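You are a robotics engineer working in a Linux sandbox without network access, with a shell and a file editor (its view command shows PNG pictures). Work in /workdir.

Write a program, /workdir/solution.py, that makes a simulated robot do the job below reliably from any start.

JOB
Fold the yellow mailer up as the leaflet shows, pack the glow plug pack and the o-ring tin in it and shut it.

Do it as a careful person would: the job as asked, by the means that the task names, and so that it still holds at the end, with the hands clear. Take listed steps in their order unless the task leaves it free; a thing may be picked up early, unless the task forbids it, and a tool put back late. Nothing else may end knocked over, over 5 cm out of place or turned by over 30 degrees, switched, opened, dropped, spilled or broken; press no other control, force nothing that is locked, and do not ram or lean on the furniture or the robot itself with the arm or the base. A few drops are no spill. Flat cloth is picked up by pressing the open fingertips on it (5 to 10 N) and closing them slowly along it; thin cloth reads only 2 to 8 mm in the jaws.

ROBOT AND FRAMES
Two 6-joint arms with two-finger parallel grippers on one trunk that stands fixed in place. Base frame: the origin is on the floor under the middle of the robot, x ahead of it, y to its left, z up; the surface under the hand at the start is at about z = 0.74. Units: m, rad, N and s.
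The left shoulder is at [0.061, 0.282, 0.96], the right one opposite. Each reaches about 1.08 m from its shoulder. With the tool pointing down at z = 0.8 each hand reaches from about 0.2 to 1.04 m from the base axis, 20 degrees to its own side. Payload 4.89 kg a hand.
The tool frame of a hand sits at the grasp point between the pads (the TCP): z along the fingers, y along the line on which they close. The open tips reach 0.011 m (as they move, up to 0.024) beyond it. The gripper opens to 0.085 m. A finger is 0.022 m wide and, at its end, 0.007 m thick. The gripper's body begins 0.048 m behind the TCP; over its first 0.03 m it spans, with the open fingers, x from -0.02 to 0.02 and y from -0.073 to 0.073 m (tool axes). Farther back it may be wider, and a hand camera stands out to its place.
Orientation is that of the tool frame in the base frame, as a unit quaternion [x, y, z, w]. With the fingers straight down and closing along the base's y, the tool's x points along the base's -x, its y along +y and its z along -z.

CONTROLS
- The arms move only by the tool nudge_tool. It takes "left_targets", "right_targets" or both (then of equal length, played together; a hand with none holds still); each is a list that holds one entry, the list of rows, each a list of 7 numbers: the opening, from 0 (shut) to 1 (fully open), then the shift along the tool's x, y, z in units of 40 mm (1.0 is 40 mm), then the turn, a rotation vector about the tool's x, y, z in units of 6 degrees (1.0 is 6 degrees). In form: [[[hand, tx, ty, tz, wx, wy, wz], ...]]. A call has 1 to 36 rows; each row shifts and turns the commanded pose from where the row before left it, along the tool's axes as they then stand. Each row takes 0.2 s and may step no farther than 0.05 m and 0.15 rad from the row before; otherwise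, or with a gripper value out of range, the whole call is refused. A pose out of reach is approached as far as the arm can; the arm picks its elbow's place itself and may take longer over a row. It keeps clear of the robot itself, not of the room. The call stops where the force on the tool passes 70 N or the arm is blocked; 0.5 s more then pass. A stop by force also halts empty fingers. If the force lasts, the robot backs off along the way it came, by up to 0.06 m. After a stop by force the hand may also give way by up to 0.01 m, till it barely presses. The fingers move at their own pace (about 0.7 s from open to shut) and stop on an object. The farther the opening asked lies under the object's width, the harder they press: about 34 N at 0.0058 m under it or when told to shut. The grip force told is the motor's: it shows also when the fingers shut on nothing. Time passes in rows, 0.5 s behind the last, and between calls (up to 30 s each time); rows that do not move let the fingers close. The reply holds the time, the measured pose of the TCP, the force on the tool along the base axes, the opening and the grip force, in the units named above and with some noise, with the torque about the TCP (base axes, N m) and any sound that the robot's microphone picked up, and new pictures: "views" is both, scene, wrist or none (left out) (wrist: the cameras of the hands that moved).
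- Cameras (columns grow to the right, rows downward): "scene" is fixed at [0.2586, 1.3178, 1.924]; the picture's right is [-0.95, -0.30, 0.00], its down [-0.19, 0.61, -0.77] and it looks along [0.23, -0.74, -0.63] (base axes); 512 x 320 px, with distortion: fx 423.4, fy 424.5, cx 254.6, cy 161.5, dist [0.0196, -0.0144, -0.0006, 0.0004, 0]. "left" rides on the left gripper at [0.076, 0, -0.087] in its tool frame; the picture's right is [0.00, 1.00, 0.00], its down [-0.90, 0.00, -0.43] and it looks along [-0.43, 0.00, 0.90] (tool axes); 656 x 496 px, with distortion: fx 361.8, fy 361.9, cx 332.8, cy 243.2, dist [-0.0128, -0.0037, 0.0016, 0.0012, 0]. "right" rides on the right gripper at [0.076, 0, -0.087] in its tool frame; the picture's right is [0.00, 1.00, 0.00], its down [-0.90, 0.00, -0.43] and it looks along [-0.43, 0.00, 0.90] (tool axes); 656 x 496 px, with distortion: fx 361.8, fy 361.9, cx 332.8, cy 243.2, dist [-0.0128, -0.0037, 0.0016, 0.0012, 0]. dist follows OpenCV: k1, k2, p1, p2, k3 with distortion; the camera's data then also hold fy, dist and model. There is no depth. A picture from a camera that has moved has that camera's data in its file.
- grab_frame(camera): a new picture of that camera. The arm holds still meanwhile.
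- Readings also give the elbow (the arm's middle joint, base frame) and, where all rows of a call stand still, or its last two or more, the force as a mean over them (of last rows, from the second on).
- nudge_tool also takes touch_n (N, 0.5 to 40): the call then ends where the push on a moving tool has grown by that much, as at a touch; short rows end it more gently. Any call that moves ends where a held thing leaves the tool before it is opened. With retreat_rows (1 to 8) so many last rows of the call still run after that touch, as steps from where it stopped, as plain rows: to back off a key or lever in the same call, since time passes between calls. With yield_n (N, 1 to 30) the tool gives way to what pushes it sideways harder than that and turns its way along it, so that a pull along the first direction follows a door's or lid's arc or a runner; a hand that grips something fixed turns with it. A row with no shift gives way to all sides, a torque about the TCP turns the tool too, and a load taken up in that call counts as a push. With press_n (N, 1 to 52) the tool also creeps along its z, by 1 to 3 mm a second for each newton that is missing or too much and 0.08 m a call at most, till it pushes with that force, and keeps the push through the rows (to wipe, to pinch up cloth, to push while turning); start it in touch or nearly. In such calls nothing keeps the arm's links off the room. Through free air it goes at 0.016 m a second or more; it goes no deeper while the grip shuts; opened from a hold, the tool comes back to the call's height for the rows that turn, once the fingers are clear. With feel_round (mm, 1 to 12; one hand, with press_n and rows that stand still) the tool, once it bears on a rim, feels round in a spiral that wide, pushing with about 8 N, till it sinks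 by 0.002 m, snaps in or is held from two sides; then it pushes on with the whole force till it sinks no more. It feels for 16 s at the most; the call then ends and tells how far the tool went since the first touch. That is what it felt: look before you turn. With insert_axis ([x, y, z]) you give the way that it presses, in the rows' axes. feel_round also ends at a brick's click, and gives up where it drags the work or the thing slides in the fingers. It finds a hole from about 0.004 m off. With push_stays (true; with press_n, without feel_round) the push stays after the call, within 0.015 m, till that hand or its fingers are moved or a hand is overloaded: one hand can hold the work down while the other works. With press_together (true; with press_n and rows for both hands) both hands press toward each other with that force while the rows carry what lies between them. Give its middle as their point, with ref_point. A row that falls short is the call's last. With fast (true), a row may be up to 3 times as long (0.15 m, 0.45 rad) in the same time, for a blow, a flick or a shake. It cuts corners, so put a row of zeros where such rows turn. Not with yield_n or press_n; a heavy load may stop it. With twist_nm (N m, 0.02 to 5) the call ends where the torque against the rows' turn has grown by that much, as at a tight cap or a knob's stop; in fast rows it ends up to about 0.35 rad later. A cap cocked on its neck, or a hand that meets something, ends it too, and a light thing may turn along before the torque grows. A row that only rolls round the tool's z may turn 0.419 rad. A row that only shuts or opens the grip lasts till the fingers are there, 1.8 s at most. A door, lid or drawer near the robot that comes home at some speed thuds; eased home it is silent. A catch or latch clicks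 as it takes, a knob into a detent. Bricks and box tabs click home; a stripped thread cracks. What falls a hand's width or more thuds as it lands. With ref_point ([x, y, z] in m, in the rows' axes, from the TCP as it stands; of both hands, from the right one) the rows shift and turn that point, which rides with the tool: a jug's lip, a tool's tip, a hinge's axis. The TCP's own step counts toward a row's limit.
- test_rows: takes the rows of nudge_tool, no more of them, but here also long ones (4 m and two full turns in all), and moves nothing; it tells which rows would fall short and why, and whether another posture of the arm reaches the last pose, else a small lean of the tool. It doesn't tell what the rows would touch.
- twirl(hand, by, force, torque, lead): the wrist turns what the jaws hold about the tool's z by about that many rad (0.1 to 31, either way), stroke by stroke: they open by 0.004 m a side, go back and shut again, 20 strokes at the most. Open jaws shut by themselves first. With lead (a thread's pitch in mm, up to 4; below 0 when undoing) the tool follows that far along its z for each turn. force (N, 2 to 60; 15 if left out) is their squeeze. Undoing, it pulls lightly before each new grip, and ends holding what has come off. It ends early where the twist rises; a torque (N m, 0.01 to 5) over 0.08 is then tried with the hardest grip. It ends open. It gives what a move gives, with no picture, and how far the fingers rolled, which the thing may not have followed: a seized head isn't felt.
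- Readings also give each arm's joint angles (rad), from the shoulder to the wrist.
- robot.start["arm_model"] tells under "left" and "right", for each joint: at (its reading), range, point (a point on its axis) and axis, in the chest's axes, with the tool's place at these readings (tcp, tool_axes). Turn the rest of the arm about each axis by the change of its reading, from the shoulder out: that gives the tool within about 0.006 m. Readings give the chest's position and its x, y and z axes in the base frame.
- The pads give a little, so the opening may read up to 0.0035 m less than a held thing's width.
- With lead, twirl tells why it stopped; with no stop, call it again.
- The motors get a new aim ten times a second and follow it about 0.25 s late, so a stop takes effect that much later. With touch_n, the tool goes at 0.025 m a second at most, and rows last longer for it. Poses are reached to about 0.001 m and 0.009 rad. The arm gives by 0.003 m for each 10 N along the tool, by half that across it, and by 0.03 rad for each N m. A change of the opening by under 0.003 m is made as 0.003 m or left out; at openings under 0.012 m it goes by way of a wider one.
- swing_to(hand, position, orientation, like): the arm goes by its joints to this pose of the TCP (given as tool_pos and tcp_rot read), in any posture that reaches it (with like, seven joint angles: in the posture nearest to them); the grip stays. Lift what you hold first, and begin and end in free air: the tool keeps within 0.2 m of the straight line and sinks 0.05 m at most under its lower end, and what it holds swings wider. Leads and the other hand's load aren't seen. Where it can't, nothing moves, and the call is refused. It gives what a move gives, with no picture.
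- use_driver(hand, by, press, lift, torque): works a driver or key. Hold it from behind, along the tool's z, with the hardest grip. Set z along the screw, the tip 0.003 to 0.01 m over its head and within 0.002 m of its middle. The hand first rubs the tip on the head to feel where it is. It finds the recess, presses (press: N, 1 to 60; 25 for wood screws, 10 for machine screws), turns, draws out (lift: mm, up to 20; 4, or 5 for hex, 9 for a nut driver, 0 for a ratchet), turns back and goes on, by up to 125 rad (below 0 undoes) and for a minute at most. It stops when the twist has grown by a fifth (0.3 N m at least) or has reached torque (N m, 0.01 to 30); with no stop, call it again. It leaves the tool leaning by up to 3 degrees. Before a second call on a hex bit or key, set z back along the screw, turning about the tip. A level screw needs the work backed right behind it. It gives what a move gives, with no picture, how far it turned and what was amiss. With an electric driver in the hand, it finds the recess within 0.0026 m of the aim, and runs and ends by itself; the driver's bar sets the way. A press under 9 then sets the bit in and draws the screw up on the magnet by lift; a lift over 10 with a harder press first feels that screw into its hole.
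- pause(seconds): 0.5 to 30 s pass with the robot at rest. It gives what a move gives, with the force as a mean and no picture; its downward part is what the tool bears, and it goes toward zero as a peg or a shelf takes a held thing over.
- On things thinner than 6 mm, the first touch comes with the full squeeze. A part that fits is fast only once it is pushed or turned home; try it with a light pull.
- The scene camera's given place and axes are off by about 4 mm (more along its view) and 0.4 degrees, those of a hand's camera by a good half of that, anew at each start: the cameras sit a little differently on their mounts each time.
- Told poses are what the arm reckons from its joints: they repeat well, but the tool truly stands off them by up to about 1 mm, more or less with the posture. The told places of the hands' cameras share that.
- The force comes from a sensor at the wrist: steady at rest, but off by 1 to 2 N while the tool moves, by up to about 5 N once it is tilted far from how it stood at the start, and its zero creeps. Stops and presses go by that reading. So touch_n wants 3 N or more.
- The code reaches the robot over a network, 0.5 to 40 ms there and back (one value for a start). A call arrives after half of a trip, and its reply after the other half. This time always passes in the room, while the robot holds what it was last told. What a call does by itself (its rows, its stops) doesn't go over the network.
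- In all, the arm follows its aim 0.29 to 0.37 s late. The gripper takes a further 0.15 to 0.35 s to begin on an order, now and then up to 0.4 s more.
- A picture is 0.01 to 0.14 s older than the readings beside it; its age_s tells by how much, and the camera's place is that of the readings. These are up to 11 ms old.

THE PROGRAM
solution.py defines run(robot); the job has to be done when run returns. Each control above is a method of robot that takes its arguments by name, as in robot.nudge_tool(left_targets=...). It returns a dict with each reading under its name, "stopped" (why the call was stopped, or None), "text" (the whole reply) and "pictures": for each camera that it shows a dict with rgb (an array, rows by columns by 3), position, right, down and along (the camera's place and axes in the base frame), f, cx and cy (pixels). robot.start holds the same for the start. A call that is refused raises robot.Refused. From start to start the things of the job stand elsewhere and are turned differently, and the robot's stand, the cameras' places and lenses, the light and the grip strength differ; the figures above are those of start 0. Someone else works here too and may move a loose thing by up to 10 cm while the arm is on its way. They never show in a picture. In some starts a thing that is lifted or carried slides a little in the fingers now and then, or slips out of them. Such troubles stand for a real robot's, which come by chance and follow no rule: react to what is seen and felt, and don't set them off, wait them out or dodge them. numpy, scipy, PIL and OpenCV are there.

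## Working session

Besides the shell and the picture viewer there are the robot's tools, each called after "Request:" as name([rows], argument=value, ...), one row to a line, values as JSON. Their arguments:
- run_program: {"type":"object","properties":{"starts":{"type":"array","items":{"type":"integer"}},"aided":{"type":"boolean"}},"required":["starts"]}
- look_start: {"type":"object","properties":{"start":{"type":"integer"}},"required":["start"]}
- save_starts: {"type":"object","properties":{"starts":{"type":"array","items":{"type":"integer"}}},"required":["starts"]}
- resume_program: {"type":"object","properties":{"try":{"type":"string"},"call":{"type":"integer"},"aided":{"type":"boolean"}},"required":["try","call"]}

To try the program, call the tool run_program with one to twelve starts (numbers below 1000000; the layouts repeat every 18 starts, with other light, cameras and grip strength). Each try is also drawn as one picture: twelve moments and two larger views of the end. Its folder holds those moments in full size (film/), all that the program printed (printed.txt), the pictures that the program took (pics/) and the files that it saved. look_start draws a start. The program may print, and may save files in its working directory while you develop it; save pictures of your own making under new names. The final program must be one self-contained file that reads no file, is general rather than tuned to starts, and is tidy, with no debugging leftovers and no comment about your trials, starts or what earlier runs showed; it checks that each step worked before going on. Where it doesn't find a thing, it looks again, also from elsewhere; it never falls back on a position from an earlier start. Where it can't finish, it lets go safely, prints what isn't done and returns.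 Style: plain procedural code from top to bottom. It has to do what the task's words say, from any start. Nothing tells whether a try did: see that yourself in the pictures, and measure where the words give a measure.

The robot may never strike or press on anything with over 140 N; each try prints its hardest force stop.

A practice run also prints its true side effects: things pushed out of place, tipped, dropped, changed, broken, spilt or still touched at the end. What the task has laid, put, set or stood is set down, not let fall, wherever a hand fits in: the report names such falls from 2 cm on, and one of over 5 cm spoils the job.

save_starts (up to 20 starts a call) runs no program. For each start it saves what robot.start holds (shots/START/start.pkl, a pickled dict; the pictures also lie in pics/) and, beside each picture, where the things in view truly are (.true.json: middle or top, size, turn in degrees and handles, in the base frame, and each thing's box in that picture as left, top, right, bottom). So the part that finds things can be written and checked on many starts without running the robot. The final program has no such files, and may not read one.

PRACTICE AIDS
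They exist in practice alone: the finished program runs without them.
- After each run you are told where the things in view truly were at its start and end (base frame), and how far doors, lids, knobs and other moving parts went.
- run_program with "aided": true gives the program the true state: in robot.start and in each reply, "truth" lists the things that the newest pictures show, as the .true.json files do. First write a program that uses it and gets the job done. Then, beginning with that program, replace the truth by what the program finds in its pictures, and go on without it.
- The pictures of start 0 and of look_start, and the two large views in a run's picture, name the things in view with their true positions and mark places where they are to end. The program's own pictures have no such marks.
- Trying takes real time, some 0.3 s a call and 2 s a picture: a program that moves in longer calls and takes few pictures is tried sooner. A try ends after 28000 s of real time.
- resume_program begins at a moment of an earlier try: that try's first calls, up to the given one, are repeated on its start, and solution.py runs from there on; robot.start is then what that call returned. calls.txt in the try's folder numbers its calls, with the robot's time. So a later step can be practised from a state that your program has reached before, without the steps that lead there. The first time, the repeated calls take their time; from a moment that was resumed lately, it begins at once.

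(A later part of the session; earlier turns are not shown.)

```bash
cd /workdir && cat ops.py
```

```text
# ---------------------------------------------------------------- looking

# Places to look from: over the whole table (robot's frame), and at the mailer (about its middle). All for the right hand.
OVERVIEWS = ([230, 640, 420, 0, 0, 8, 0], [230, 640, 420, 0, 0, -12, 0], [420, 680, 380, 0, -8, 0, 0], [150, 560, 420, 0, 0, 12, 0])
CLOSE_VIEWS = ([190, -70, 250, 0, 38, -13, 0], [170, -60, 340, 0, 26, -8, 0], [230, -10, 300, 0, 35, 0, 0])
TURNED_VIEWS = ([130, 60, 280, 85, 5, 0, 0], [190, 40, 280, -85, 25, 0, 0])


def search(what, find, least=1):
    """Look over the table from one place after another until find makes something of the pictures."""
    robot_frame()
    shots = []
    for count, way in enumerate(OVERVIEWS, 1):
        both(way)
        shots += take(*HANDS)
        found = find(shots) if count >= least else None
        if found is not None:
            return found, shots
    keep('lost', shots)  #dev
    raise Failed(f'the {what} was not found')


def search_item(name):
    return search(name, lambda shots: find_item(name, shots))[0]


def calibrate():
    """Find how the cameras sit on the hands from the flat blank, seen from six sides."""
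    for needed in (0.75, 0.65, 0.45):
        set_frame(S['est']['x'], S['est']['y'], -90)
        shots = []
        for way in (*TURNED_VIEWS, CLOSE_VIEWS[0]):
            both(way)
            shots += take(*HANDS)
        est, agree = fit(shots, S['est'], dict(x=30, y=30, yaw=10, z=1, blur=0.5) | MOUNTS, spans=(14, 8, 5, 3, 3))
        keep('calibrate', shots)  #dev
        if agree > needed:
            S['est'] = est
            compare(f'calibrated {agree:.2f}')  #dev
            return
        say('calibration failed', agree)  #dev
        S['est'], _ = search('mailer', find_blank)
    raise Failed('the blank does not look as it should')


def look(*parts):
    """Measure where the mailer stands and how far these parts are folded. Leaves the work frame on the mailer."""
    for way in CLOSE_VIEWS:
        set_frame(S['est']['x'], S['est']['y'], -90 + np.clip(wrap(S['est']['yaw'] + 90), -20, 20))
        both(way)
        shots = take(*HANDS)
        keep('look', shots)  #dev
        est, agree = measure(shots, S['est'], parts)
        if agree < 0.6:
            say('wide look', agree)  #dev
            rough = S['est']
            for scale in (3, 1, 0.5):
                for name, step in (('x', 6), ('y', 6), ('yaw', 2)):
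                    rough = scan(shots, rough, name, rough[name] + scale * step * np.arange(-7, 8))
            for names in (parts, [name for name in PANELS if name != 'base']):
                if agree < 0.6:
                    est, agree = max((est, agree), measure(shots, rough, names), key=lambda result: result[1])
        if agree > 0.5:
            S['est'] = est
            mailer_frame()
            compare(f'look {agree:.2f}', parts)  #dev
            return
    if S['est']['front'] > 20:
        raise Failed('the mailer does not look as it should')
    S['est'].update(dict.fromkeys(PANELS, 0.0))
    S['est'], _ = search('mailer', find_blank)
    mailer_frame()


# ---------------------------------------------------------------- the items

def holds_item(h):
    return S['reply'][h + '_gripper_force'] > 3 and width(h) > S['gap'][h] + 0.7


def pick_up(name):
    """Take an item by its middle and lift it just off the table. Gives the side of the hand that holds it."""
    place = S['items'].pop(name, None)
    if place is None:
        place = search_item(name)
    robot_frame()
    side = -1 if place[1] > 0 else 1
    h, (_, length, breadth) = hand(side), ITEMS[name]

    def over(z, gap=85):
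        x, y, direction = in_frame(place)
        roll = 0 if length == breadth else aim(h)[3] + wrap(2 * (direction + 90 - aim(h)[3])) / 2
        return [x, y, z, roll if abs(roll) < 110 else wrap(roll + 180), 0, 0, gap]

    go(h, over(max(aim(h)[2], 280)))
    for z in (190, 60, 60, 60):
        go(h, over(z))
        shots = take(h)
        keep('item', shots)  #dev
        before, place = place, find_item(name, shots)
        if place is None:
            raise Slip(f'the {name} is no longer there')
        if z == 60 and np.linalg.norm(place[:2] - before[:2]) < 8:
            break
    go(h, over(35, breadth + 26))
    go(h, over(7, breadth + 26), touch_n=6)
    go(h, *[over(7, breadth + 5)] * 3, *[over(7, breadth - 3)] * 4)
    say(name, place, f'grip {width(h):.1f}', S['reply'][h + '_gripper_force'])  #dev
    if not holds_item(h) or width(h) > breadth + 4:
        raise Slip(f'the jaws missed the {name}')
    S['carrying'] = True
    shift(h, (0, 0, 9), step=3)
    return side


def carry(h, *ways):
    go(h, *ways, step=25)
    if not holds_item(h):
        raise Slip('the item slipped out of the jaws')


def lower_item(h, z):
    """Go down to that height, or until something bears the item or the hand."""
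    try:
        shift(h, (0, 0, z - aim(h)[2]), step=6, touch_n=3)
    except Slip:
        pass


def release_item(h, margin):
    S['carrying'] = False
    stand(h, S['gap'][h] + margin, 4)


def set_aside(name, spot):
    h = hand(pick_up(name))
    carry(h, [*in_frame([*spot, 0])[:2], *aim(h)[2:]])
    lower_item(h, 6)
    release_item(h, 22)
    S['items'][name] = np.array([*spot, aim(h)[3]])
    shift(h, (0, 0, 290))


def turning_place(yaw):
    """Where the blank is turned: near the table's edge, but farther in while its lid hangs over."""
    return S['edge'] + 85 + 40 * max(sind(yaw), 0), 0, yaw


def clear_table():
    """Set the items aside that lie where the blank and the hands will go."""
    for _ in range(8):
        S['est'], shots = search('mailer', find_blank, least=2)
        keep('table', shots)  #dev
        compare('table')  #dev
        _, wood, _ = table_maps(shots)
        busy = (np.abs(GRID[..., 1]) < 300).astype(np.uint8)
        start = np.array([S['est']['x'], S['est']['y']])
        for x, y in np.linspace(start, turning_place(S['est']['yaw'])[:2], 8):
            for panel, (axes, offset) in zip(PANELS.values(), placed({**S['est'], 'x': x, 'y': y}).values()):
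                cv2.fillPoly(busy, [to_cells(np.array(panel[3]) @ axes[:2, :2].T + offset[:2])], 1)
        room = distance_to(busy)
        all_clear = True
        for name, (_, length, breadth) in ITEMS.items():
            place = find_item(name, shots)
            S['items'][name] = place = search_item(name) if place is None else place
            radius = length / 2 + 4
            column, row = to_cells(place)
            if room[row, column] > radius:
                continue
            all_clear = False
            bare = cv2.medianBlur((wood > 0.3).astype(np.uint8), 7)
            cv2.circle(bare, (int(column), int(row)), int((radius + 15) / CELL), 1, -1)
            good = (room > radius + 18) & (distance_to(bare == 0) > radius + 12) & (GRID[..., 1] * place[1] > 0)
            good &= (GRID[..., 0] > S['edge'] + radius + 30) & (GRID[..., 0] < S['edge'] + 330) & (np.linalg.norm(GRID, axis=2) < 980)
            if not good.any():
                raise Failed(f'there is no room to set the {name} aside')
            try:
                set_aside(name, GRID[good][np.argmin(np.linalg.norm(GRID[good] - place[:2], axis=1))])
            except Slip as slip:
                say('slip', slip)  #dev
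                withdraw()
                break
        if all_clear:
            return
    raise Failed('the items could not be set aside')


def lay_in(name, spot, top):
    """Carry an item into the box and let it go over that spot, where its top will be that high."""
    side = pick_up(name)
    mailer_frame()
    h = hand(side)
    x, _, z, roll, _, _, gap = aim(h)
    # The hand leans forward to clear the upright lid; the pack's length runs across the box.
    roll, lean = (0, -4) if name == 'o-ring tin' else (90 if roll > 0 else -90, -7)
    low, high = [side * 200, -10, z, roll, 0, 0, gap], [side * 200, -30, 88, roll, 0, lean, gap]
    above = [[spot[0], -30, 88, roll, 0, lean, gap], [*spot, 85, roll, 0, lean, gap]]
    carry(h, [side * max(abs(x), 220), -10, *aim(h)[2:]], low)
    carry(h, high, *above)
    lower_item(h, top - 11)
    show('down', h)  #dev
    if where(h)[2] > top + 8:
        carry(h, *above[::-1], high, moved(low, (0, 0, 15)))
        lower_item(h, 6)
        raise Slip(f'the {name} did not go into the box')
    release_item(h, 10)
    go(h, [*spot, 100, roll, 0, lean, gap + 10], [spot[0], -50, 130, roll, 0, lean, gap + 10], [side * 150, -70, 230, roll / 2, side * 15, lean, 0])


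def item_in_box(name, top):
    """Where an item lies in the box, seen from above, as (X, Y, direction). None where it is not there."""
    for side, roll in ((-1, 0), (1, 90)):
        h = hand(side)
        mailer_frame()
        go(h, [0, -30, 240, roll, 0, -5, 85], [-roll / 2, -10 - roll / 4, 150, roll, 0, -8, 85])
        shots = take(h)
        keep('inside', shots)  #dev
        place = find_item(name, shots, top)
        go(h, [0, -40, 240, roll, 0, -5, 0], mirror(side, CLOSE_VIEWS[0]))
        say(name, 'inside', None if place is None else in_frame(place))  #dev
        if place is not None and np.all(np.abs(in_frame(place)[:2]) < [70, 45]):
            return in_frame(place)
    return None


def slide_item(place, spot, top):
    """Move an item that lies in the box under a light press of the fingertips."""
    ways = [[x, y, top + 3, 0, 0, -8, 0] for x, y in np.linspace(place[:2], spot, 6)]
    go('left', moved(ways[0], (0, -25, 200)), moved(ways[0], (0, 0, 60)))
    go('left', ways[0], touch_n=6)
    go('left', *[ways[0]] * 4, *ways, press_n=5)
    lift_off('left')
    shift('left', (0, -30, 170))


def pack(name, spot, top, leeway):
    """Get an item to lie in the box within leeway (X, Y) of a spot. Gives where it lies."""
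    place = None
    for _ in range(6):
        try:
            if place is None:
                lay_in(name, spot, top)
            else:
                slide_item(place, spot, top)
        except Slip as slip:
            say('slip', slip)  #dev
            withdraw()
        look()
        place = item_in_box(name, top)
        if place is not None and np.all(np.abs(place[:2] - spot) < leeway):
            return place
    raise Failed(f'the {name} is not in the box')


# ---------------------------------------------------------------- bringing the blank to the table's edge

def drag(*poses):
    """Slide and turn the blank through these poses (x, y, yaw) under two hands that press on it."""
    robot_frame()
    path = np.array([[S['est'][key] for key in ('x', 'y', 'yaw')], *poses], float)
    middle = (path[0, 2] + path[-1, 2]) / 2

    def ways(*poses, z=7):
        return {hand(side): [[-y + side * 92 * cosd(yaw - middle), x + side * 92 * sind(yaw - middle), z, yaw - middle, 0, 0, 0]
                             for x, y, yaw in poses] for side in (-1, 1)}

    move(ways(path[0], z=250))
    move(ways(path[0], z=30))
    move(ways(path[0]), touch_n=10)
    move(ways(*[path[0]] * 5), press_n=10)
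    steps = [pose for a, b in zip(path, path[1:])
             for pose in np.linspace(a, b, int(max(np.linalg.norm(b[:2] - a[:2]) / 12, abs(b[2] - a[2]) / 4)) + 3)[1:]]
    move(ways(*steps), press_n=10)
    move({h: [moved(aim(h), (0, 0, 30)), moved(aim(h), (0, 0, 240))] for h in HANDS})
    settle(*HANDS)


def position_blank(slack):
    """Bring the blank square to the table's front edge, so that its front wall hangs over."""
    x = S['edge'] + 58
    for _ in range(14):
        est = S['est']
        off = wrap(S['square'] - est['yaw'])
        if abs(off) < slack / 2 and abs(est['x'] - x) < slack and abs(est['y']) < 4 * slack:
            mailer_frame()
            return
        try:
            if abs(off) < 30:
                drag((x, 0, est['yaw'] + off))
            else:
                drag(turning_place(est['yaw']), turning_place(est['yaw'] + np.clip(off, -70, 70)))
        except Slip as slip:
            say('slip', slip)  #dev
            withdraw()
        if est['back'] < 20:
            S['est'], _ = search('mailer', find_blank)
            compare('dragged')  #dev
        else:
            est.update(x=x, y=0, yaw=S['square'])
            look('back')
    raise Failed('the blank could not be brought to the edge of the table')


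# ---------------------------------------------------------------- the front and back walls

def on_wall(end, x, angle, roll, lean_x, lean_y):
    """Fingertips on the outer face of the front (end -1) or back (+1) wall, which is raised by that angle."""
    normal = np.array([0, -end * sind(angle), cosd(angle)])
    point = np.array([x, end * (51.4 + 50 * cosd(angle)), 1.4 + 50 * sind(angle)])
    return touching(point - 1.4 * normal, normal, roll, lean_x, lean_y)


def set_crease(end, way):
    """Push a wall on past upright until its ears meet the flat side walls, and let the crease set."""
    for angle in np.arange(132, 156, 2.5):
        go('right', way(angle), way(angle))
        if force('right') @ [0, end * sind(angle), -cosd(angle)] > 6:
            break
    call('pause', seconds=6)
    show(f'crease {angle}', 'right')  #dev


def raise_back_wall():
    def under_flap(angle):
        return np.array([45, 51.4 + 185 * cosd(angle), 185 * sind(angle), 0, 58, 0, 0])

    def way(angle):
        return on_wall(1, 15, angle, 90, np.interp(angle, [80, 115], [28, 10]), np.interp(angle, [75, 95, 130], [36, 33, 5]))

    def behind_lid(x, angle, radius, lean_x, lean_y):
        return moved(on_wall(1, x, angle, 90, lean_x, lean_y), (radius - 50) * np.array([0, cosd(angle), sind(angle)]))

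    flat = S['est']['back'] < 20
    if flat:
        position_blank(9)
    first = 7 if flat else min(S['est']['back'] - 13, 60)
    go('right', moved(under_flap(first), (110, 0, 80)), moved(under_flap(first), (70, 0, 0)))
    if flat:
        # Pressing the overhanging front wall down rocks the lid's end up, so that a finger gets under it.
        go('left', [-30, -95, 60, -90, 0, 0, 0], [-30, -95, 6, -90, 0, 0, 0])
        shift('left', (0, 1, -16), step=3)
    go('right', under_flap(first), step=15)
    if flat:
        shift('left', (0, -1, 16), step=3)
    press_on('left', (-35, -22, 3), -40, -28, -46, 30, approach=40)
    go('right', *[under_flap(angle) for angle in np.linspace(first + 3, 100, 16)])
    go('right', behind_lid(35, 100, 185, 15, 30), behind_lid(25, 97, 120, 15, 32), way(95), step=15)
    go('right', way(105), way(115), way(125), step=6)
    set_crease(1, way)
    go('right', *[way(angle) for angle in (120, 105, 95, 85, 70)], step=6)
    go('right', [70, 100, 45, 90, 28, 32, 0], [170, 105, 60, 90, 25, 20, 0], [220, 100, 120, 90, 0, 0, 0], step=20)
    lift_off('left')
    go('left', [-80, -80, 110, -30, -30, -15, 0])
    S['est']['back'] = 78


def raise_front_wall():
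    def way(angle):
        return on_wall(-1, 25, angle, np.interp(angle, [70, 125], [20, 0]), 20, np.interp(angle, [60, 120], [-30, -5]))

    if S['est']['front'] < 20:
        position_blank(14)
    go('right', [220, -100, 120, 0, 10, 0, 0], [25, -150, 40, 20, 20, -30, 0], [25, -130, -25, 20, 20, -30, 0])
    press_on('left', (-35, 15, 3), -10, -35, -8, 35, approach=70)
    go('right', [25, -100, -12, 20, 20, -30, 0], *[way(angle) for angle in range(20, 131, 10)], step=6)
    set_crease(-1, way)
    go('right', *[way(angle) for angle in (115, 100, 85, 70, 60)], step=8)
    go('right', [25, -120, 100, 0, 10, 0, 0], [200, -100, 110, 0, 30, 0, 0])
    lift_off('left')
    go('left', [-60, -10, 110, -10, -30, -8, 0])
    S['est']['front'] = 82


# ---------------------------------------------------------------- ears and wings

def swing_in(side, end, crease, z, sweep):
    """Fold an ear or wing about its upright crease, far enough past square that it springs back to square.

    The sweep lists its angles with the finger's distance from the crease.
    """
    def way(angle, radius):
        normal = np.array([-sind(angle), -end * cosd(angle), 0])
        point = np.array([crease + radius * cosd(angle), end * (51.7 - radius * sind(angle)), z])
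        return mirror(side, touching(point - 1.4 * normal, normal, 0, 50, 0))

    h, path = hand(side), [way(*stage) for stage in sweep]
    behind = moved(path[0], (0, end * 24, 0))
    go(h, moved(behind, (side * 70, 0, 45)), behind)
    go(h, *path, step=6)
    call('pause', seconds=5.5)
    show('swung', h)  #dev
    go(h, *path[-2:3:-1], step=8)
    go(h, mirror(side, [125, end * 21, z + 16, 0, 50, 0, 0]), mirror(side, [185, end * 21, z + 50, 0, 50, 0, 0]))


def fold_ears(side):
    def on_front(y, z, gap):
        return mirror(side, [-42 - 0.36 * (z - 22), y, z, -90, -20, 0, gap])

    holder = hand(-side)
    pinch(holder, on_front(-55, 85, 45), on_front(-55, 22, 45), on_front(-51.4, 22, 0), 2.8)
    shift(holder, (0, 0, -1.5))
    for end, name in ((1, ('back ear', side)), (-1, ('front ear', side))):
        if S['est'][name] < EAR_FOLDED:
            swing_in(side, end, 80, 26, ((0, 36), (20, 36), (40, 36), (60, 36), (80, 36), (105, 28), (120, 32), (135, 37), (148, 38)))
            S['est'][name] = 83
    go(holder, on_front(-51.4, 22, 0), *[on_front(-54, 22, 45)] * 5)
    go(holder, on_front(-54, 110, 45))


def on_flap(side, angle, gap, up=0):
    """The pose of this side's hand on the tuck flap, which is bent forward by that angle while the lid stands upright."""
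    axes = turn([angle, 0, 0]) @ turn([0, side * 20, 0]) @ attitude(side * 90, 0, 0)
    tip = np.array([0, 52, 160]) + turn([angle, 0, 0]) @ [side * 0.36 * up, 0, 12 + up]
    return S['origin'] + S['axes'] @ (tip - axes[:, 2] * finger_reach(gap)), S['axes'] @ axes, gap


def grip_flap(side):
    angle = max(S['est']['flap'], 0) if S['est']['flap'] > 10 else 0
    pinch(hand(side), *[to_way(*on_flap(side, angle, gap, up)) for gap, up in ((50, 65), (50, 0), (0, 0))], 2.8)
    return angle


def fold_wing(side):
    grip_flap(-side)
    swing_in(side, 1, 72, 132, ((0, 40), (20, 40), (40, 40), (60, 40), (80, 40), (105, 32), (120, 36), (135, 39), (150, 40)))
    let_go(hand(-side), 50, 70)
    S['est']['wing', side] = 88


# ---------------------------------------------------------------- the side walls

def astride(side, inner, outer, z, lean=-13):
    """Jaws that straddle this side's wall, with their pads at these distances from the box's middle."""
    return mirror(side, [(inner + outer) / 2, 23, z, 0, 0, lean, outer - inner])


def grip_back_ear(side):
    """Hold the box by the back ear of this side, and stand the back wall upright with it."""
    def way(angle, up, gap, x):
        inboard = 24 + 0.36 * up
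        return mirror(side, [x, 51.4 - inboard * sind(angle) + (16 + up) * cosd(angle),
                             1.4 + inboard * cosd(angle) + (16 + up) * sind(angle), 0, 0, 70 - angle, gap])

    h, angle = hand(side), S['est']['back']
    pinch(h, way(angle, 70, 34, 83), way(angle, 0, 34, 83), way(angle, 0, 0, 80), 2.8)
    go(h, *[way(upright, 0, 0, 80) for upright in np.linspace(angle, 88, 5)])
    shift(h, (0, 0, -5), step=2)


def grip_side_wall(side):
    h = hand(side)
    pinch(h, astride(side, 62, 98, 80), astride(side, 62, 98, 22), astride(side, 80, 80, 22), 9.6)
    shift(h, (0, 0, -3))


def rock(side, angle):
    """With the other side's hand, tip the box about its far bottom edge so that this side rises."""
    h = hand(-side)
    position, axes = S['told'][h]
    pivot = S['origin'] + S['axes'] @ [-side * 83, 0, 0]
    turns = [turn(S['axes'][:, 1] * -side * angle * part) for part in np.linspace(0.2, 1, 5)]
    play({h: [(pivot + tip @ (position - pivot), tip @ axes, S['gap'][h]) for tip in turns]})


def roll_flat_wall(side):
    """Raise a flat side wall and bend its inner half over the ears, so that the open jaws come to straddle it."""
    def rising(angle):
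        normal = np.array([-sind(angle), 0, cosd(angle)])
        point = np.array([83.3 + 105 * cosd(angle), 12, 1.4 + 105 * sind(angle)])
        return mirror(side, touching(point - 1.4 * normal, normal, 0, np.interp(angle, [20, 90], [45, 15]), np.interp(angle, [20, 60], [0, -13])))

    def rolling(angle):
        normal = np.array([-cosd(angle), 0, -sind(angle)])
        point = np.array([83.3 - 6.9 * sind(angle / 2) - 38 * sind(angle), 12, 60.4 + 6.9 * cosd(angle / 2) + 38 * cosd(angle)])
        return mirror(side, touching(point - 1.4 * normal, normal, 0, np.interp(angle, [0, 60], [15, 0]), -13, np.interp(angle, [20, 70], [0, 55])))

    h = hand(side)
    go(h, mirror(side, [240, 15, 100, 0, 45, 0, 0]), mirror(side, [240, 15, 11, 0, 45, 0, 0]))
    rock(side, 8)
    go(h, mirror(side, [195, 15, 11, 0, 45, 0, 0]), step=10)
    rock(side, -8)
    go(h, *[rising(angle) for angle in range(15, 91, 5)], step=12)
    go(h, *[rolling(angle) for angle in range(10, 81, 10)], step=5)
    go(h, astride(side, 46, 101, 66), astride(side, 46, 101, 50), step=4)


def roll_curled_wall(side):
    """Scoop up a side wall that has sprung open again, with its curled inner half between the open jaws."""
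    def scooping(angle, radius=50, lean=50, gap=85):
        x, z = 83.3 + radius * cosd(angle) + 2 * sind(angle), max(radius * sind(angle), 8)
        return mirror(side, [x - gap / 2 * cosd(lean), 15, z + gap / 2 * sind(lean), 0, lean, np.interp(angle, [30, 80], [0, -13]), gap])

    h, first = hand(side), np.clip(S['est']['wall', side] - 15, 8, 45)
    go(h, moved(scooping(first, 100), (0, 0, 90)), scooping(first, 100))
    go(h, *[scooping(angle) for angle in np.linspace(first, 90, 12)], step=8)
    go(h, scooping(90, lean=35, gap=70), scooping(90, lean=15, gap=50), step=5)


def lock_side_wall(side):
    """Fold the inner half down between the jaws and press on the wall's top with the palm until the tab is home."""
    def work(*stages, step):
        # The holding hand is told its pose as well, so that it keeps its load if the move is interrupted.
        move({h: [astride(side, *stage) for stage in stages], holder: [held] * len(stages)}, step=step)

    h, holder, clicks = hand(side), hand(-side), S['clicks']
    held = aim(holder)
    work((46, 87, 45, -20), (48, 86, 27, -36), *[(inner, 85, 26, -40) for inner in (58, 62, 66, 70, 75, 75, 75, 75)], step=4)
    show('pinch', h, holder)  #dev
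    for z in range(18, -13, -3):
        work((75, 85, z, -40), step=1.5)
        if force(h)[2] > (22 if S['clicks'] > clicks else 42):
            break
    call('pause', seconds=1)
    show('pressed', h)  #dev
    let_go(h, 36)


def fold_side_wall(side):
    holder, est = hand(-side), S['est']
    second = est['wall', -side] > WALL_LOCKED
    if second:
        grip_side_wall(-side)
    else:
        grip_back_ear(-side)
    if est['top', side] + est['inner', side] < 50:
        roll_flat_wall(side)
    else:
        roll_curled_wall(side)
    lock_side_wall(side)
    if second:
        # The finished box is set back from the table's edge, but kept within reach.
        back = max(min(S['edge'] + 110, 660) - est['x'], 0)
        shift(holder, S['axes'].T @ [back, 0, 0], step=10)
        est['x'] += back
    let_go(holder, 36)
    est.update({'front': 89, 'back': 89.5, ('wall', side): 90, ('top', side): 88, ('inner', side): 92,
                ('front ear', side): 90, ('back ear', side): 90})


# ---------------------------------------------------------------- the lid

def hold_box():
    press_on('right', (83, -34, 62), 0, 57, 0, 18, approach=30)


def bend_flap():
    start = grip_flap(-1)
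    hold_box()
    play({'left': [on_flap(-1, angle, 0) for angle in np.linspace(start, 86, 18)[1:]]})
    call('pause', seconds=5)
    show('bent', 'left', 'right')  #dev
    play({'left': [on_flap(-1, angle, 0) for angle in range(80, 49, -5)]})
    let_go('left', 40, 70)
    lift_off('right')
    S['est']['flap'] = 48


def on_lid(lid, radius, out=1.4):
    """A point on the outer face of the lid, which has come down by that angle."""
    return np.array([0, 51.4 - radius * sind(lid) + out * cosd(lid), 60.8 + radius * cosd(lid) + out * sind(lid)])


def finger_at(which, point, lean, gap):
    """The left hand with the tip of its front (-1) or rear (+1) finger at a point.

    The farther it leans away from the robot, the more it tilts toward its own shoulder, which keeps the wrist within reach.
    """
    tilt = np.clip(1.4 * (lean - 8), 0, 35)
    axes = turn([-lean, 0, 0]) @ turn([0, -tilt, 0]) @ attitude(-90, 0, 0)
    tip = point + turn([-lean, 0, 0]) @ [0, -which * gap / 2, 9 * sind(tilt)]
    return to_way(S['origin'] + S['axes'] @ (tip - axes[:, 2] * finger_reach(gap)), S['axes'] @ axes, gap)


def shut_lid():
    """Squeeze the flap toward the lid between the open fingers, lead it in behind the front wall and press the lid home."""
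    def front_finger(lid, flap, radius, gap):
        angle = lid + flap
        point = on_lid(lid, 99.2, 0) + [0, -radius * sind(angle) + 1.4 * cosd(angle), radius * cosd(angle) + 1.4 * sind(angle)]
        return finger_at(-1, point, 32.5 - lid, gap)

    def rear_finger(lid, lean, gap):
        return finger_at(1, on_lid(lid, 65), lean, gap)

    lid, flap = max(S['est']['lid'], 0), S['est']['flap']
    if lid < 64:
        hold_box()
        first = front_finger(lid, flap, 44, 64)
        go('left', [-20, -10, 270, -90, -15, 0, 64], moved(first, (0, 0, 45)), moved(first, (0, 0, 10)))
        go('left', *[front_finger(lid, angle, 44, 64) for angle in np.linspace(flap, 95, 6)], step=5)
        go('left', front_finger(lid, 105, 42, 58), front_finger(lid, 112, 38, 48), *[front_finger(lid, 115, 34, 39)] * 3, step=3)
        show('squeezed', 'left', 'right')  #dev
        go('left', *[front_finger(angle, 115, 34, 39) for angle in np.linspace(lid, max(lid, 26), 6)], step=5)
        show('lid', 'left', 'right')  #dev
        # The holding hand leaves before the wing comes down past it.
        shift('right', (50, 0, 40), step=15)
        settle('right')
        go('left', *[front_finger(angle, 115, 34, 39) for angle in np.linspace(max(lid, 26), 65, 9)], step=5)
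        show('lid', 'left')  #dev
        go('left', rear_finger(66, -26, 45), rear_finger(68, -18, 55), rear_finger(72, -14, 60), step=4)
    else:
        go('left', moved(rear_finger(lid, -10, 60), (0, 0, 90)), moved(rear_finger(lid, -10, 60), (0, 0, 6)))
    go('left', *[rear_finger(angle, -10, 60) for angle in np.linspace(max(lid, 74), 92, 9)], step=4)
    call('pause', seconds=4)
    show('shut', 'left')  #dev
    shift('left', (0, 0, 90), step=15)
    S['est'].update(lid=90, flap=105)
```

```bash
cd /workdir && cat see.py
```

```text
# ---------------------------------------------------------------- pictures

# What the shut fingers hide in a hand's picture, in focal lengths from its middle.
FINGERS = [(-0.11, 0.04), (0.11, 0.04), (0.19, 0.25), (0.34, 0.25), (1.0, 0.62), (1.0, 1.0),
           (-1.0, 1.0), (-1.0, 0.68), (-0.34, 0.25), (-0.19, 0.25)]

# Maps of the table have cells of this size; GRID holds each cell's x and y in the base frame.
CELL = 2.5
GRID = np.stack(np.meshgrid(np.arange(250, 1250, CELL), np.arange(-750, 750, CELL), indexing='ij'), -1)


def prepare(h, picture):
    """A picture as layers of colour classes, with its camera."""
    rgb = cv2.GaussianBlur(picture['rgb'].astype(np.float32), (0, 0), 0.7)
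    log = np.log(rgb + 2)
    red_green, green_blue = log[..., 0] - log[..., 1], log[..., 1] - log[..., 2]
    yellow = np.minimum(green_blue - 1.3 * np.maximum(red_green, 0), 1.0) * np.clip(rgb[..., 1] / 20, 0, 1)
    card = yellow > 0.55
    clear = np.ones(card.shape, np.uint8)
    cv2.fillPoly(clear, [(np.array(FINGERS) * picture['f'] + [picture['cx'], picture['cy']]).astype(np.int32)], 0)
    return dict(
        pic=picture, rgb=rgb,  #dev
        hand=h, yellow=yellow, card=card, clear=clear, shade=log[..., 1],
        warmth=np.minimum(red_green + green_blue, 1) * (green_blue > 0.5 * red_green - 0.08),
        wood=~card & (red_green + green_blue > 0.45) & (red_green > 0.08) & (green_blue > np.maximum(0.2, 0.5 * red_green)),
        red=(red_green > 0.45) & (green_blue < 0.4 * red_green) & (rgb[..., 0] > 45),
        blue=(red_green + green_blue < -0.35) & (rgb[..., 2] > 45),
        at=1000 * np.array(picture['position']),
        axes=np.array([picture['right'], picture['down'], picture['along']], float).T,
        lens=(picture['f'], picture.get('fy', picture['f']), picture['cx'], picture['cy'], *picture.get('dist', [0] * 5)))


def take(*hands):
    return [prepare(h, call('grab_frame', camera=h)['pictures'][h]) for h in hands]


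def camera(shot, est):
    """Place and axes of a picture's camera, corrected for how it sits on its mount."""
    mount = np.array([est[shot['hand'], i] for i in range(6)])
    return shot['at'] + shot['axes'] @ mount[:3], shot['axes'] @ turn(mount[3:])


def project(shot, est, points):
    at, axes = camera(shot, est)
    local = (points - at) @ axes
    depth = np.maximum(local[..., 2], 1)
    x, y = np.clip(local[..., 0] / depth, -2, 2), np.clip(local[..., 1] / depth, -2, 2)
    fx, fy, cx, cy, k1, k2, p1, p2, k3 = shot['lens']
    r2 = x * x + y * y
    bend = 1 + r2 * (k1 + r2 * (k2 + r2 * k3))
    return np.stack([fx * (x * bend + 2 * p1 * x * y + p2 * (r2 + 2 * x * x)) + cx,
                     fy * (y * bend + p1 * (r2 + 2 * y * y) + 2 * p2 * x * y) + cy], -1)


def sample(layer, pixels):
    pixels = pixels.astype(np.float32)
    return cv2.remap(layer.astype(np.float32), pixels[..., 0], pixels[..., 1], cv2.INTER_LINEAR)


def from_above(shot, height, *layers):
    """Layers of a picture as maps of a level plane at this height over the table."""
    pixels = project(shot, S['est'], np.dstack([GRID, np.full(GRID.shape[:2], S['est']['z'] + height)]))
    return [sample(shot[layer], pixels) for layer in layers]


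def to_cells(points):
    """Column and row in a map for points (x, y)."""
    return np.round((np.asarray(points)[..., 1::-1] - GRID[0, 0, ::-1]) / CELL).astype(np.int32)


def disc(radius):
    size = 2 * int(radius / CELL) + 1
    return cv2.getStructuringElement(cv2.MORPH_ELLIPSE, (size, size))


def distance_to(mask):
    return CELL * np.minimum(cv2.distanceTransform((mask == 0).astype(np.uint8), cv2.DIST_L2, 5), 1000)


def table_maps(shots):
    """The shares of the pictures that show card and bare wood in each cell, and where anything was seen."""
    card, wood, seen = np.zeros((3, *GRID.shape[:2]), np.float32)
    for shot in shots:
        is_card, is_wood, clear = from_above(shot, 0, 'card', 'wood', 'clear')
        card, wood, seen = card + is_card * clear, wood + is_wood * clear, seen + clear
    return card / np.maximum(seen, 0.5), wood / np.maximum(seen, 0.5), seen > 0.9


def find_edge(shots):
    """The table's front edge: its x at y = 0 and its direction toward the right. None where it is not seen."""
    card, wood, seen = table_maps(shots)
    top = cv2.morphologyEx((card + wood > 0.5).astype(np.uint8), cv2.MORPH_OPEN, disc(12))
    count, labels, stats, _ = cv2.connectedComponentsWithStats(top)
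    if count < 2:
        return None
    first = np.argmax(labels == 1 + np.argmax(stats[1:, cv2.CC_STAT_AREA]), 0)
    column = np.arange(len(first))
    good = (first > 4) & seen[first - 4, column] & (wood[np.minimum(first + 3, len(wood) - 1), column] > 0.5)
    x, y = GRID[first[good], column[good]].T
    if len(x) < 80:
        return None
    slope, offset = siegelslopes(x - CELL / 2, y)
    return (offset, atand(-1, -slope)) if np.sum(np.abs(x - offset - slope * y) < 5) > 60 else None


def find_item(name, shots, top=17):
    """Middle (x, y) and direction of an item whose top is that high over the table. None where it is not seen."""
    colour, length, breadth = ITEMS[name]
    least, found = 22, None
    for shot in shots:
        tint, warmth = from_above(shot, top, colour, 'warmth')
        away = distance_to(cv2.morphologyEx((tint > 0.5).astype(np.uint8), cv2.MORPH_OPEN, np.ones((2, 2))))
        around = cv2.blur((warmth > 0.45).astype(np.float32), (int(130 / CELL),) * 2)
        # Print and glare hide parts of the colour, so the item is what lies near it and is less warm than wood and card.
        for margin, limit in itertools.product((6, 20, 0.75 * length), (0.45, 0.33, 0.2)):
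            body = ((away < margin) & (warmth < limit)).astype(np.uint8)
            body = cv2.morphologyEx(cv2.morphologyEx(body, cv2.MORPH_CLOSE, disc(3)), cv2.MORPH_OPEN, disc(8))
            for contour in cv2.findContours(body, cv2.RETR_EXTERNAL, cv2.CHAIN_APPROX_NONE)[0]:
                corners = cv2.boxPoints(cv2.minAreaRect(contour))[:, ::-1] * CELL + GRID[0, 0]
                short, long = sorted((corners[1] - corners[0], corners[2] - corners[1]), key=np.linalg.norm)
                misfit = abs(np.linalg.norm(long) + 1 - length) + abs(np.linalg.norm(short) + 1 - breadth)
                column, row = to_cells(corners.mean(0))
                if misfit < least and away[row, column] < length / 3 and around[row, column] > 0.3:
                    least, found = misfit, np.array([*corners.mean(0), atand(long[1], long[0])])
    return found


# ---------------------------------------------------------------- the model of the mailer

def make_panels():
    """For each panel: its parent, a point on its crease, the crease's direction, and its outline in the flat blank."""
    def whole(half):
        return half + [(-x, y) for x, y in half[::-1]]

    panels = {
        'base': (None, (0, 0), (1, 0), whole([(83.3, -51.4), (83.3, 51.4)])),
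        'front': ('base', (0, -51.4), (-1, 0), whole([(0.1, -100), (7.4, -103), (10.5, -110.5), (80, -110.5), (80, -51.4)])),
        'back': ('base', (0, 51.4), (1, 0), whole([(80, 51.4), (80, 110.8)])),
        'lid': ('back', (0, 110.8), (1, 0), whole([(72, 110.8), (72, 210)])),
        'flap': ('lid', (0, 210), (1, 0), whole([(67.5, 210), (67.5, 245), (65, 254), (58.5, 260.5), (49.5, 263)]))}
    ear = [(80, 54.5), (127.5, 54.5), (127.5, 92.5), (103, 107), (80, 108.5)]
    wing = [(72, 113.5), (80, 114), (92, 119.5), (103.5, 131), (121, 155), (121, 187), (72, 204)]
    for side in (-1, 1):
        for name, parent, crease, outline in (
                ('front ear', 'front', 80, [(x, -y) for x, y in ear]),
                ('back ear', 'back', 80, ear),
                ('wing', 'lid', 72, wing),
                ('wall', 'base', 83.3, [(83.3, -52.8), (142.3, -52.8), (142.3, 52.8), (83.3, 52.8)]),
                ('top', ('wall', side), 142.3, [(142.3, -48.5), (149.2, -48.5), (149.2, 48.5), (142.3, 48.5)]),
                ('inner', ('top', side), 149.2, [(149.2, -48.5), (206.5, -45.5), (206.5, 45.5), (149.2, 48.5)])):
            panels[name, side] = (parent, (side * crease, 0), (0, -side), [(side * x, y) for x, y in outline])
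    return panels


def make_rim():
    """Points every few mm along all outlines, the way out of the panel at each, and that panel's number."""
    points, outward, owner = [], [], []
    for number, panel in enumerate(PANELS.values()):
        outline = np.array(panel[3], np.float32)
        sense = np.sign(cv2.contourArea(outline, True))
        for a, b in zip(outline, np.roll(outline, -1, 0)):
            length = np.linalg.norm(b - a)
            for along in np.arange(4, length - 3, 5):
                points.append([*(a + (b - a) * along / length), 0])
                outward.append([sense * (b[1] - a[1]) / length, sense * (a[0] - b[0]) / length, 0])
                owner.append(number)
    return np.array(points, float), np.array(outward, float), np.array(owner)


PANELS = make_panels()
RIM, OUTWARD, OWNER = make_rim()
MOUNTS = {(h, i): 2 if i < 3 else 0.25 for h in HANDS for i in range(6)}


def first_estimate():
    """An estimate holds the mailer's pose, each crease's angle, the cameras' mounts and how far blur widens an outline."""
    return {**dict.fromkeys([*PANELS, *MOUNTS, 'x', 'y', 'yaw', 'blur'], 0.0), 'z': TABLE}


def placed(est):
    """The turn and shift that take each panel from the flat blank to its place in the base frame."""
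    places = {}
    for name, (parent, point, direction, _) in PANELS.items():
        if parent is None:
            places[name] = turn([0, 0, est['yaw']]), np.array([est['x'], est['y'], est['z'] + 1.4])
        else:
            axes, offset = places[parent]
            fold, point = turn(np.array([*direction, 0]) * est[name]), np.array([*point, 0])
            places[name] = axes @ fold, offset + axes @ (point - fold @ point)
    return places


def rim_in_base(places, points, owner):
    axes, offset = [np.array(part)[owner] for part in zip(*places.values())]
    return np.einsum('nij,nj->ni', axes, points) + offset


def outline_matches(shot, est, span):
    """Rim points on the model's silhouette, each with the place within span pixels where the yellow ends in the picture."""
    places = placed(est)
    faces = np.array([1.4 * np.sign((shot['at'] - offset) @ axes[:, 2]) for axes, offset in places.values()])
    mask = np.zeros(shot['card'].shape, np.uint8)
    for panel, face, (axes, offset) in zip(PANELS.values(), faces, places.values()):
        corners = project(shot, est, np.array([(x, y, face) for x, y in panel[3]]) @ axes.T + offset)
        cv2.fillPoly(mask, [np.round(16 * corners).astype(np.int32)], 1, shift=4)
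    mask = cv2.morphologyEx(mask, cv2.MORPH_CLOSE, np.ones((3, 3)))

    points = RIM + faces[OWNER, None] * UP
    pixel, outer, along = [project(shot, est, rim_in_base(places, points + step, OWNER))
                           for step in (0, OUTWARD, np.cross(UP, OUTWARD))]
    normal = (along - pixel)[:, ::-1] * [1, -1]
    normal *= (np.sign(np.sum(normal * (outer - pixel), 1)) / np.maximum(np.linalg.norm(normal, axis=1), 1e-9))[:, None]

    def across(layer, steps):
        return sample(layer, pixel[:, None] + normal[:, None] * np.array(steps, float)[:, None])

    on_rim = (across(mask, (2.5, 4, 6)).max(1) < 0.1) & (across(mask, (-2, -4)).min(1) > 0.9)
    on_rim &= across(shot['clear'], (-span - 2, 0, span + 2)).min(1) > 0.9
    steps = np.arange(-span - 2, span + 2.1, 0.5)
    yellow = across(shot['yellow'], steps)
    fall, steps = (yellow[:, :-6] - yellow[:, 6:]) * (yellow[:, :-6] > 0.5), steps[3:-3]
    peak = np.argmax(fall * (1 - 0.3 * np.abs(steps) / span), 1)
    height = fall[np.arange(len(peak)), peak]
    weight = np.clip(fall - 0.5 * height[:, None], 0, None) * (np.abs(steps - steps[peak, None]) < 2.1)
    goal = pixel + normal * ((weight * steps).sum(1) / np.maximum(weight.sum(1), 1e-6))[:, None]
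    chosen = on_rim & (height > 0.2)
    return points[chosen], OWNER[chosen], normal[chosen], goal[chosen], on_rim.sum()


def fit(shots, est, spread, spans=(14, 8, 4, 3)):
    """Fit the values named in spread to the outlines, each held to its old value by that much.

    Gives the new estimate and the share of the outline that agrees with it.
    """
    names, sigma = list(spread), np.array(list(spread.values()), float)
    old = np.array([est[name] for name in names], float)

    def with_values(values):
        return {**est, **dict(zip(names, values))}

    def errors(values, matches):
        trial = with_values(values)
        places = placed(trial)
        return trial['blur'] + np.concatenate([np.sum((project(shot, trial, rim_in_base(places, points, owner)) - goal) * normal, 1)
                                               for shot, (points, owner, normal, goal, _) in zip(shots, matches)])

    values = old
    for span in spans:
        matches = [outline_matches(shot, with_values(values), span) for shot in shots]
        error = errors(values, matches)
        slopes = np.array([errors(values + 0.05 * unit, matches) - error for unit in np.eye(len(names))]).T / 0.05
        change = np.zeros(len(names))
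        for _ in range(6):
            weighted = slopes.T * 0.25 / (1 + ((error + slopes @ change) / (span / 5)) ** 2)
            change = np.linalg.solve(weighted @ slopes + np.diag(sigma ** -2), (old - values) / sigma ** 2 - weighted @ error)
        values = values + change
    return with_values(values), np.sum(np.abs(error + slopes @ change) < 1.6) / max(sum(match[4] for match in matches), 60)


def mismatch(shot, est):
    """How badly the model explains a picture: yellow where it has none or the reverse, and uneven shade within a panel."""
    card, clear, shade = shot['card'][::2, ::2], shot['clear'][::2, ::2] > 0, shot['shade'][::2, ::2]
    at, view = camera(shot, est)
    fx, fy, cx, cy = shot['lens'][:4]
    labels, nearness = np.zeros(card.shape, np.uint8), np.zeros(card.shape)
    for label, (name, (axes, offset)) in enumerate(placed(est).items(), 1):
        mask = np.zeros_like(labels)
        corners = project(shot, est, np.array(PANELS[name][3]) @ axes[:, :2].T + offset)
        cv2.fillPoly(mask, [np.round(8 * corners).astype(np.int32)], 1, shift=4)
        v, u = np.nonzero(mask)
        plane = axes[:, 2] @ view / ((offset - at) @ axes[:, 2] + 1e-6)
        near = plane[0] * (2 * u - cx) / fx + plane[1] * (2 * v - cy) / fy + plane[2]
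        shown = near > nearness[v, u]
        labels[v[shown], u[shown]], nearness[v[shown], u[shown]] = label, near[shown]
    inside = (labels > 0) & card & clear
    owner, shade = labels[inside], shade[inside]
    means = np.bincount(owner, shade, 1) / np.maximum(np.bincount(owner, minlength=1), 1)
    return np.sum(((labels > 0) != card) & clear) + 0.8 * np.minimum(((shade - means[owner]) / 0.45) ** 2, 1).sum()


def scan(shots, est, name, values):
    """The estimate with one value changed to what explains the pictures best; in doubt, it changes little."""
    step = values[1] - values[0]
    for _ in range(2):
        best = min(values, key=lambda value: abs(value - est[name]) + sum(mismatch(shot, {**est, name: value}) for shot in shots))
        values = best + step * np.array([0, -0.25, 0.25, -0.5, 0.5])
    return {**est, name: best}


def find_blank(shots):
    """The estimate for the flat blank, wherever it lies. None where it is not seen."""
    card, _, seen = table_maps(shots)
    evidence = cv2.resize((2 * card - 1) * seen, None, fx=0.5, fy=0.5, interpolation=cv2.INTER_AREA).astype(np.float32)
    half = int(280 / (2 * CELL))
    evidence = cv2.copyMakeBorder(evidence, half, half, half, half, cv2.BORDER_CONSTANT)
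    best, rough = 0.45, None
    for yaw in range(-180, 180, 4):
        shape = np.zeros((2 * half + 1, 2 * half + 1), np.uint8)
        for panel in PANELS.values():
            cells = (np.array(panel[3]) @ turn([0, 0, yaw])[:2, :2].T)[:, ::-1] / (2 * CELL) + half
            cv2.fillPoly(shape, [np.round(cells).astype(np.int32)], 1)
        pattern = (2.0 * shape - cv2.dilate(shape, disc(8))).astype(np.float32)
        _, score, _, (column, row) = cv2.minMaxLoc(cv2.matchTemplate(evidence, pattern / np.abs(pattern).sum(), cv2.TM_CCORR))
        if score > best:
            x, y = GRID[2 * row, 2 * column] + CELL / 2
            best, rough = score, dict(x=x, y=y, yaw=yaw)
    if rough is None:
        return None
    est, agree = fit(shots, {**S['est'], **rough}, dict(x=30, y=30, yaw=10))
    return est if agree > 0.3 else None


def measure(shots, est, parts):
    """Fit the mailer, starting from an estimate that is about right but for the angles of these parts."""
    spread = dict(x=20, y=20, yaw=8, lid=3, flap=3, front=4, back=5)
    spread.update({name: 4 for name in PANELS if name[0] in ('wing', 'front ear', 'back ear')})
    if max(est['wall', -1], est['wall', 1]) > 84:
        spread.update(front=0.7, back=0.7)
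    est, agree = fit(shots, est, spread)
    for _ in range(2):
        before = est
        for name in parts:
            est = scan(shots, est, name, np.arange(-6, 101 if name in ('lid', 'back') else 127, 6.0))
        est, agree = fit(shots, est, {name: sigma for name, sigma in spread.items() if name not in parts})
        if all(abs(est[name] - before[name]) < 8 for name in parts):
            break
    return est, agree
```

```bash
cd /workdir && cat dev.py rs.py t1.py tr.py tr2.py && sed -n '/^def draw_down/,/^def hold_box/p' runs/032_start0/solution.py; ls runs | tail -20
```

```text
# ---- development aids
np.set_printoptions(suppress=True, precision=1)
NAMES = {'front wall': 'front', 'back wall': 'back', 'lid': 'lid', 'tuck flap': 'flap'}
for sd, n in ((-1, 'left'), (1, 'right')):
    NAMES.update({f'{n} front ear': ('front ear', sd), f'{n} back ear': ('back ear', sd), f'{n} lid wing': ('wing', sd),
                  f'{n} outer wall': ('wall', sd), f'{n} wall top': ('top', sd), f'{n} inner wall': ('inner', sd)})


def note(st):
    S['calls'] = S.get('calls', 0) + 1
    if st.get('truth'):
        S['T'] = {t['name'].replace('yellow mailer ', ''): t for t in st['truth']}
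        S['ALL'] = {**S.get('ALL', {}), **S['T']}
    if 'left_tool_pos' in st and 'origin' in S:
        import json, sys
        f, names = sys._getframe(1), []
        while f and f.f_code.co_name != 'run':
            if f.f_code.co_name not in ('call', 'play', 'move', 'go', '<lambda>', 'fold', '<listcomp>'): names.append(f'{f.f_code.co_name}:{f.f_lineno}')
            f = f.f_back
        T = S.get('T', {}); m = T.get('yellow mailer')
        row = dict(n=S['calls'], at=names, t=st['clock'], ang={short(k): T[n]['now'] for n, k in NAMES.items() if n in T},
                   box=m and [1000 * m['centre'][0], 1000 * m['centre'][1], m['yaw'], m['tilt']],
                   items={n: [*T[n]['centre'], T[n]['yaw'], T[n]['tilt']] for n in ITEMS if n in T})
        for h in HANDS:
            w = to_way(1000 * np.array(st[h + '_tool_pos']), Rotation.from_quat(st[h + '_tcp_rot']).as_matrix(), S['gap'][h])
            row[h] = dict(w=list(w), F=list(S['axes'].T @ st[h + '_contact_force']), width=1000 * st[h + '_width'], q=list(st[h + '_joint angles']))
        with open('trace.jsonl', 'a') as f: print(json.dumps(row), file=f)
    if st.get('stopped') and 'as was asked' not in st['stopped'] and ('left the tool' not in st['stopped'] or S['carrying']): say('stopped:', st['stopped'][:90])
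    if st.get('heard'): say('heard', st['heard'])


def say(*a):
    with open('log.txt', 'a') as f: print(f"[{S.get('calls', 0)}]", *a, file=f)


def short(k):
    return k if isinstance(k, str) else 'lr'[k[1] > 0] + ''.join(w[0] for w in k[0].split()) + k[0][1] * (k[0][0] == 'w')


def show(tag, *hs):
    T = S.get('T', {})
    say(tag, *[f"{h[0]}:{np.round(where(h)[:3]).astype(int)} F{force(h)} w{width(h):.1f}" for h in hs],
        *[f"{short(k)}={T[n]['now']:.0f}" for n, k in NAMES.items() if n in T and 1.5 < abs(T[n]['now']) and abs(T[n]['now'] - 90) > 3])


def keep(tag, shots):
    import pickle
    S['kept'] = S.get('kept', 0) + 1
    small = [dict(hand=s['hand'], pic={**s['pic'], 'rgb': cv2.imencode('.png', s['pic']['rgb'])[1]}) for s in shots]
    pickle.dump(dict(tag=tag, shots=small, truth=S.get('ALL', {}), est=S['est'], call=S['calls']), open(f"k{S['kept']:02d}_{tag.replace(' ', '_')}.pkl", 'wb'))


def compare(tag, parts=()):
    A, e = S.get('ALL', {}), S['est']
    m = A.get('yellow mailer')
    true = {k: A[n]['now'] for n, k in NAMES.items() if n in A}
    say(f"{tag} {e['x']:.0f} {e['y']:.0f} {e['yaw']:.0f}", *[f"{short(k)}={e[k]:.0f}/{true.get(k, -1):.0f}" for k in parts],
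        np.array([e['x'] - 1000 * m['centre'][0], e['y'] - 1000 * m['centre'][1], wrap(e['yaw'] - m['yaw']), e['z'] - 740]) if m else '')

def begin(robot, pkl, **gaps):
    import pickle
    S.update(robot=robot, reply=robot.start, est=pickle.load(open(pkl, 'rb'))['est'], items={}, clicks=0, carrying=False)
    S.update(told={h: measured(h) for h in HANDS}, gap={h: gaps.get(h, float(np.clip(width(h), 0, 85))) for h in HANDS})
    note(robot.start)
    mailer_frame()

def begin(robot, pkl, **gaps):
    import pickle
    S.update(robot=robot, reply=robot.start, est=pickle.load(open(pkl, 'rb'))['est'], items={}, clicks=0, carrying=False)
    S.update(told={h: measured(h) for h in HANDS}, gap={h: gaps.get(h, float(np.clip(width(h), 0, 85))) for h in HANDS})
    note(robot.start)
    mailer_frame()

def run(robot):
    import pickle
    begin(robot, '/workdir/runs/032_start3/k11_look.pkl', left=0, right=0)
    S.update(edge=448.8, square=-90)
    look(('back ear', -1), ('front ear', -1))
    for side in (-1, 1):
        fold('a side wall', lambda: fold_side_wall(side), {('wall', side): WALL_LOCKED}, also=[('top', side), ('inner', side), 'back'])
# tr.py RUN first last [hands] [q]
import sys,json,glob,numpy as np
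r=sorted(glob.glob(f'/workdir/runs/*{sys.argv[1]}'))[-1] if '_' in sys.argv[1] else sorted(glob.glob(f'/workdir/runs/{int(sys.argv[1]):03d}_*'))[0]
a,b=int(sys.argv[2]),int(sys.argv[3]); hs=sys.argv[4] if len(sys.argv)>4 else 'lr'; last={}; lb=None
for l in open(r+'/trace.jsonl'):
    d=json.loads(l)
    if not a<=d['n']<=b or (d['at'] and d['at'][0].startswith('take')): continue
    o=[str(d['n']),d['at'][0] if d['at'] else '']
    for h in ('left','right'):
        if h[0] in hs:
            x=d[h]; o.append(h[0]+'['+' '.join(f'{v:.0f}' for v in x['w'][:3])+'] F['+' '.join(f'{v:.0f}' for v in x['F'])+f"] w{x['width']:.0f}")
            if 'q' in hs: o.append('q'+' '.join(f'{v:.2f}' for i,v in enumerate(x['q']) if i!=2))
    if d['box'] and d['box']!=lb: o.append('box '+' '.join(f'{v:.0f}' for v in d['box'])); lb=d['box']
    if 'i' in hs: o.append(str({k[:4]:[round(1000*c) for c in v[:3]]+v[3:] for k,v in d['items'].items()}))
    for k,v in d['ang'].items():
        if abs(v-last.get(k,0))>1.9: o.append(f'{k}={v:.0f}'); last[k]=v
    print(*o)
import json,sys,glob
r=sorted(glob.glob(f'/workdir/runs/{int(sys.argv[1]):03d}_*'))[0]; h,o=('left','right') if sys.argv[2]=='l' else ('right','left'); k=h[0]
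for l in open(r+'/trace.jsonl'):
    d=json.loads(l); x=d[h]
    if len(sys.argv)>3 and not int(sys.argv[3])<=d['n']<=int(sys.argv[4]): continue
    print(d['n'],*[round(v,1) for v in x['w'][:3]],'F',*[round(v) for v in x['F']],'w',round(x['width'],1),'|',round(d[o]['F'][2]),'|',d['ang'].get(k+'wa'),d['ang'].get(k+'t'),d['ang'].get(k+'i'),d['box'] and d['box'][2])
def draw_down(side):
    """With the jaws astride the wall: pinch its halves together and draw the tab down to its slot."""
    h = hand(side)
    go(h, *[astride(side, inner, 85, 18) for inner in (62, 66, 70, 74, 77, 77, 77, 77)])
    show('pinch', h)  #dev
    go(h, astride(side, 77, 85, 9), step=1.5)
    let_go(h, 36, 60)
    go(h, *[astride(side, 80, 80, 76)] * 4)


def press_home(side, depth):
    """Press on the top of a side wall. The arm gives, so each mm of depth adds about 2 N."""
    h = hand(side)
    go(h, astride(side, 80, 80, 66))
    go(h, astride(side, 80, 80, 64 - depth), step=1.5)
    show('pressed', h)  #dev
    go(h, astride(side, 80, 80, 80))


def fold_side_wall(side):
    h, holder, est = hand(side), hand(-side), S['est']
    second = est['wall', -side] > WALL_LOCKED
    if second:
        grip_side_wall(-side)
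    else:
        grip_back_ear(-side)
    clicks = S['clicks']
    roll_side_wall(side)
    draw_down(side)
    press_home(side, 9)
    for depth in (12, 16):
        if S['clicks'] == clicks:
            go(h, *[astride(side, 52, 92, 80)] * 3, astride(side, 52, 92, 18), step=8)
            draw_down(side)
            press_home(side, depth)
    # The tab clicks as it enters its slot; one more press seats it.
    press_home(side, 10)
    if second:
        # The finished box is set back from the table's edge.
        back = max(S['edge'] + 110 - est['x'], 0)
        shift(holder, S['axes'].T @ [back, 0, 0], step=10)
        est['x'] += back
    let_go(holder, 36)
    est.update({'front': 89, 'back': 89.5, ('wall', side): 90, ('top', side): 88, ('inner', side): 92,
                ('front ear', side): 90, ('back ear', side): 90})


# ---------------------------------------------------------------- the lid

def hold_box():
024_start16
025_start16
026_start16
027_start16
028_start13
029_start13
030_start15
030_start2
031_start2
032_start0
032_start1
032_start3
032_start5
032_start6
032_start9
033_start5
034_start3
035_start3
036_start3
037_start3
```

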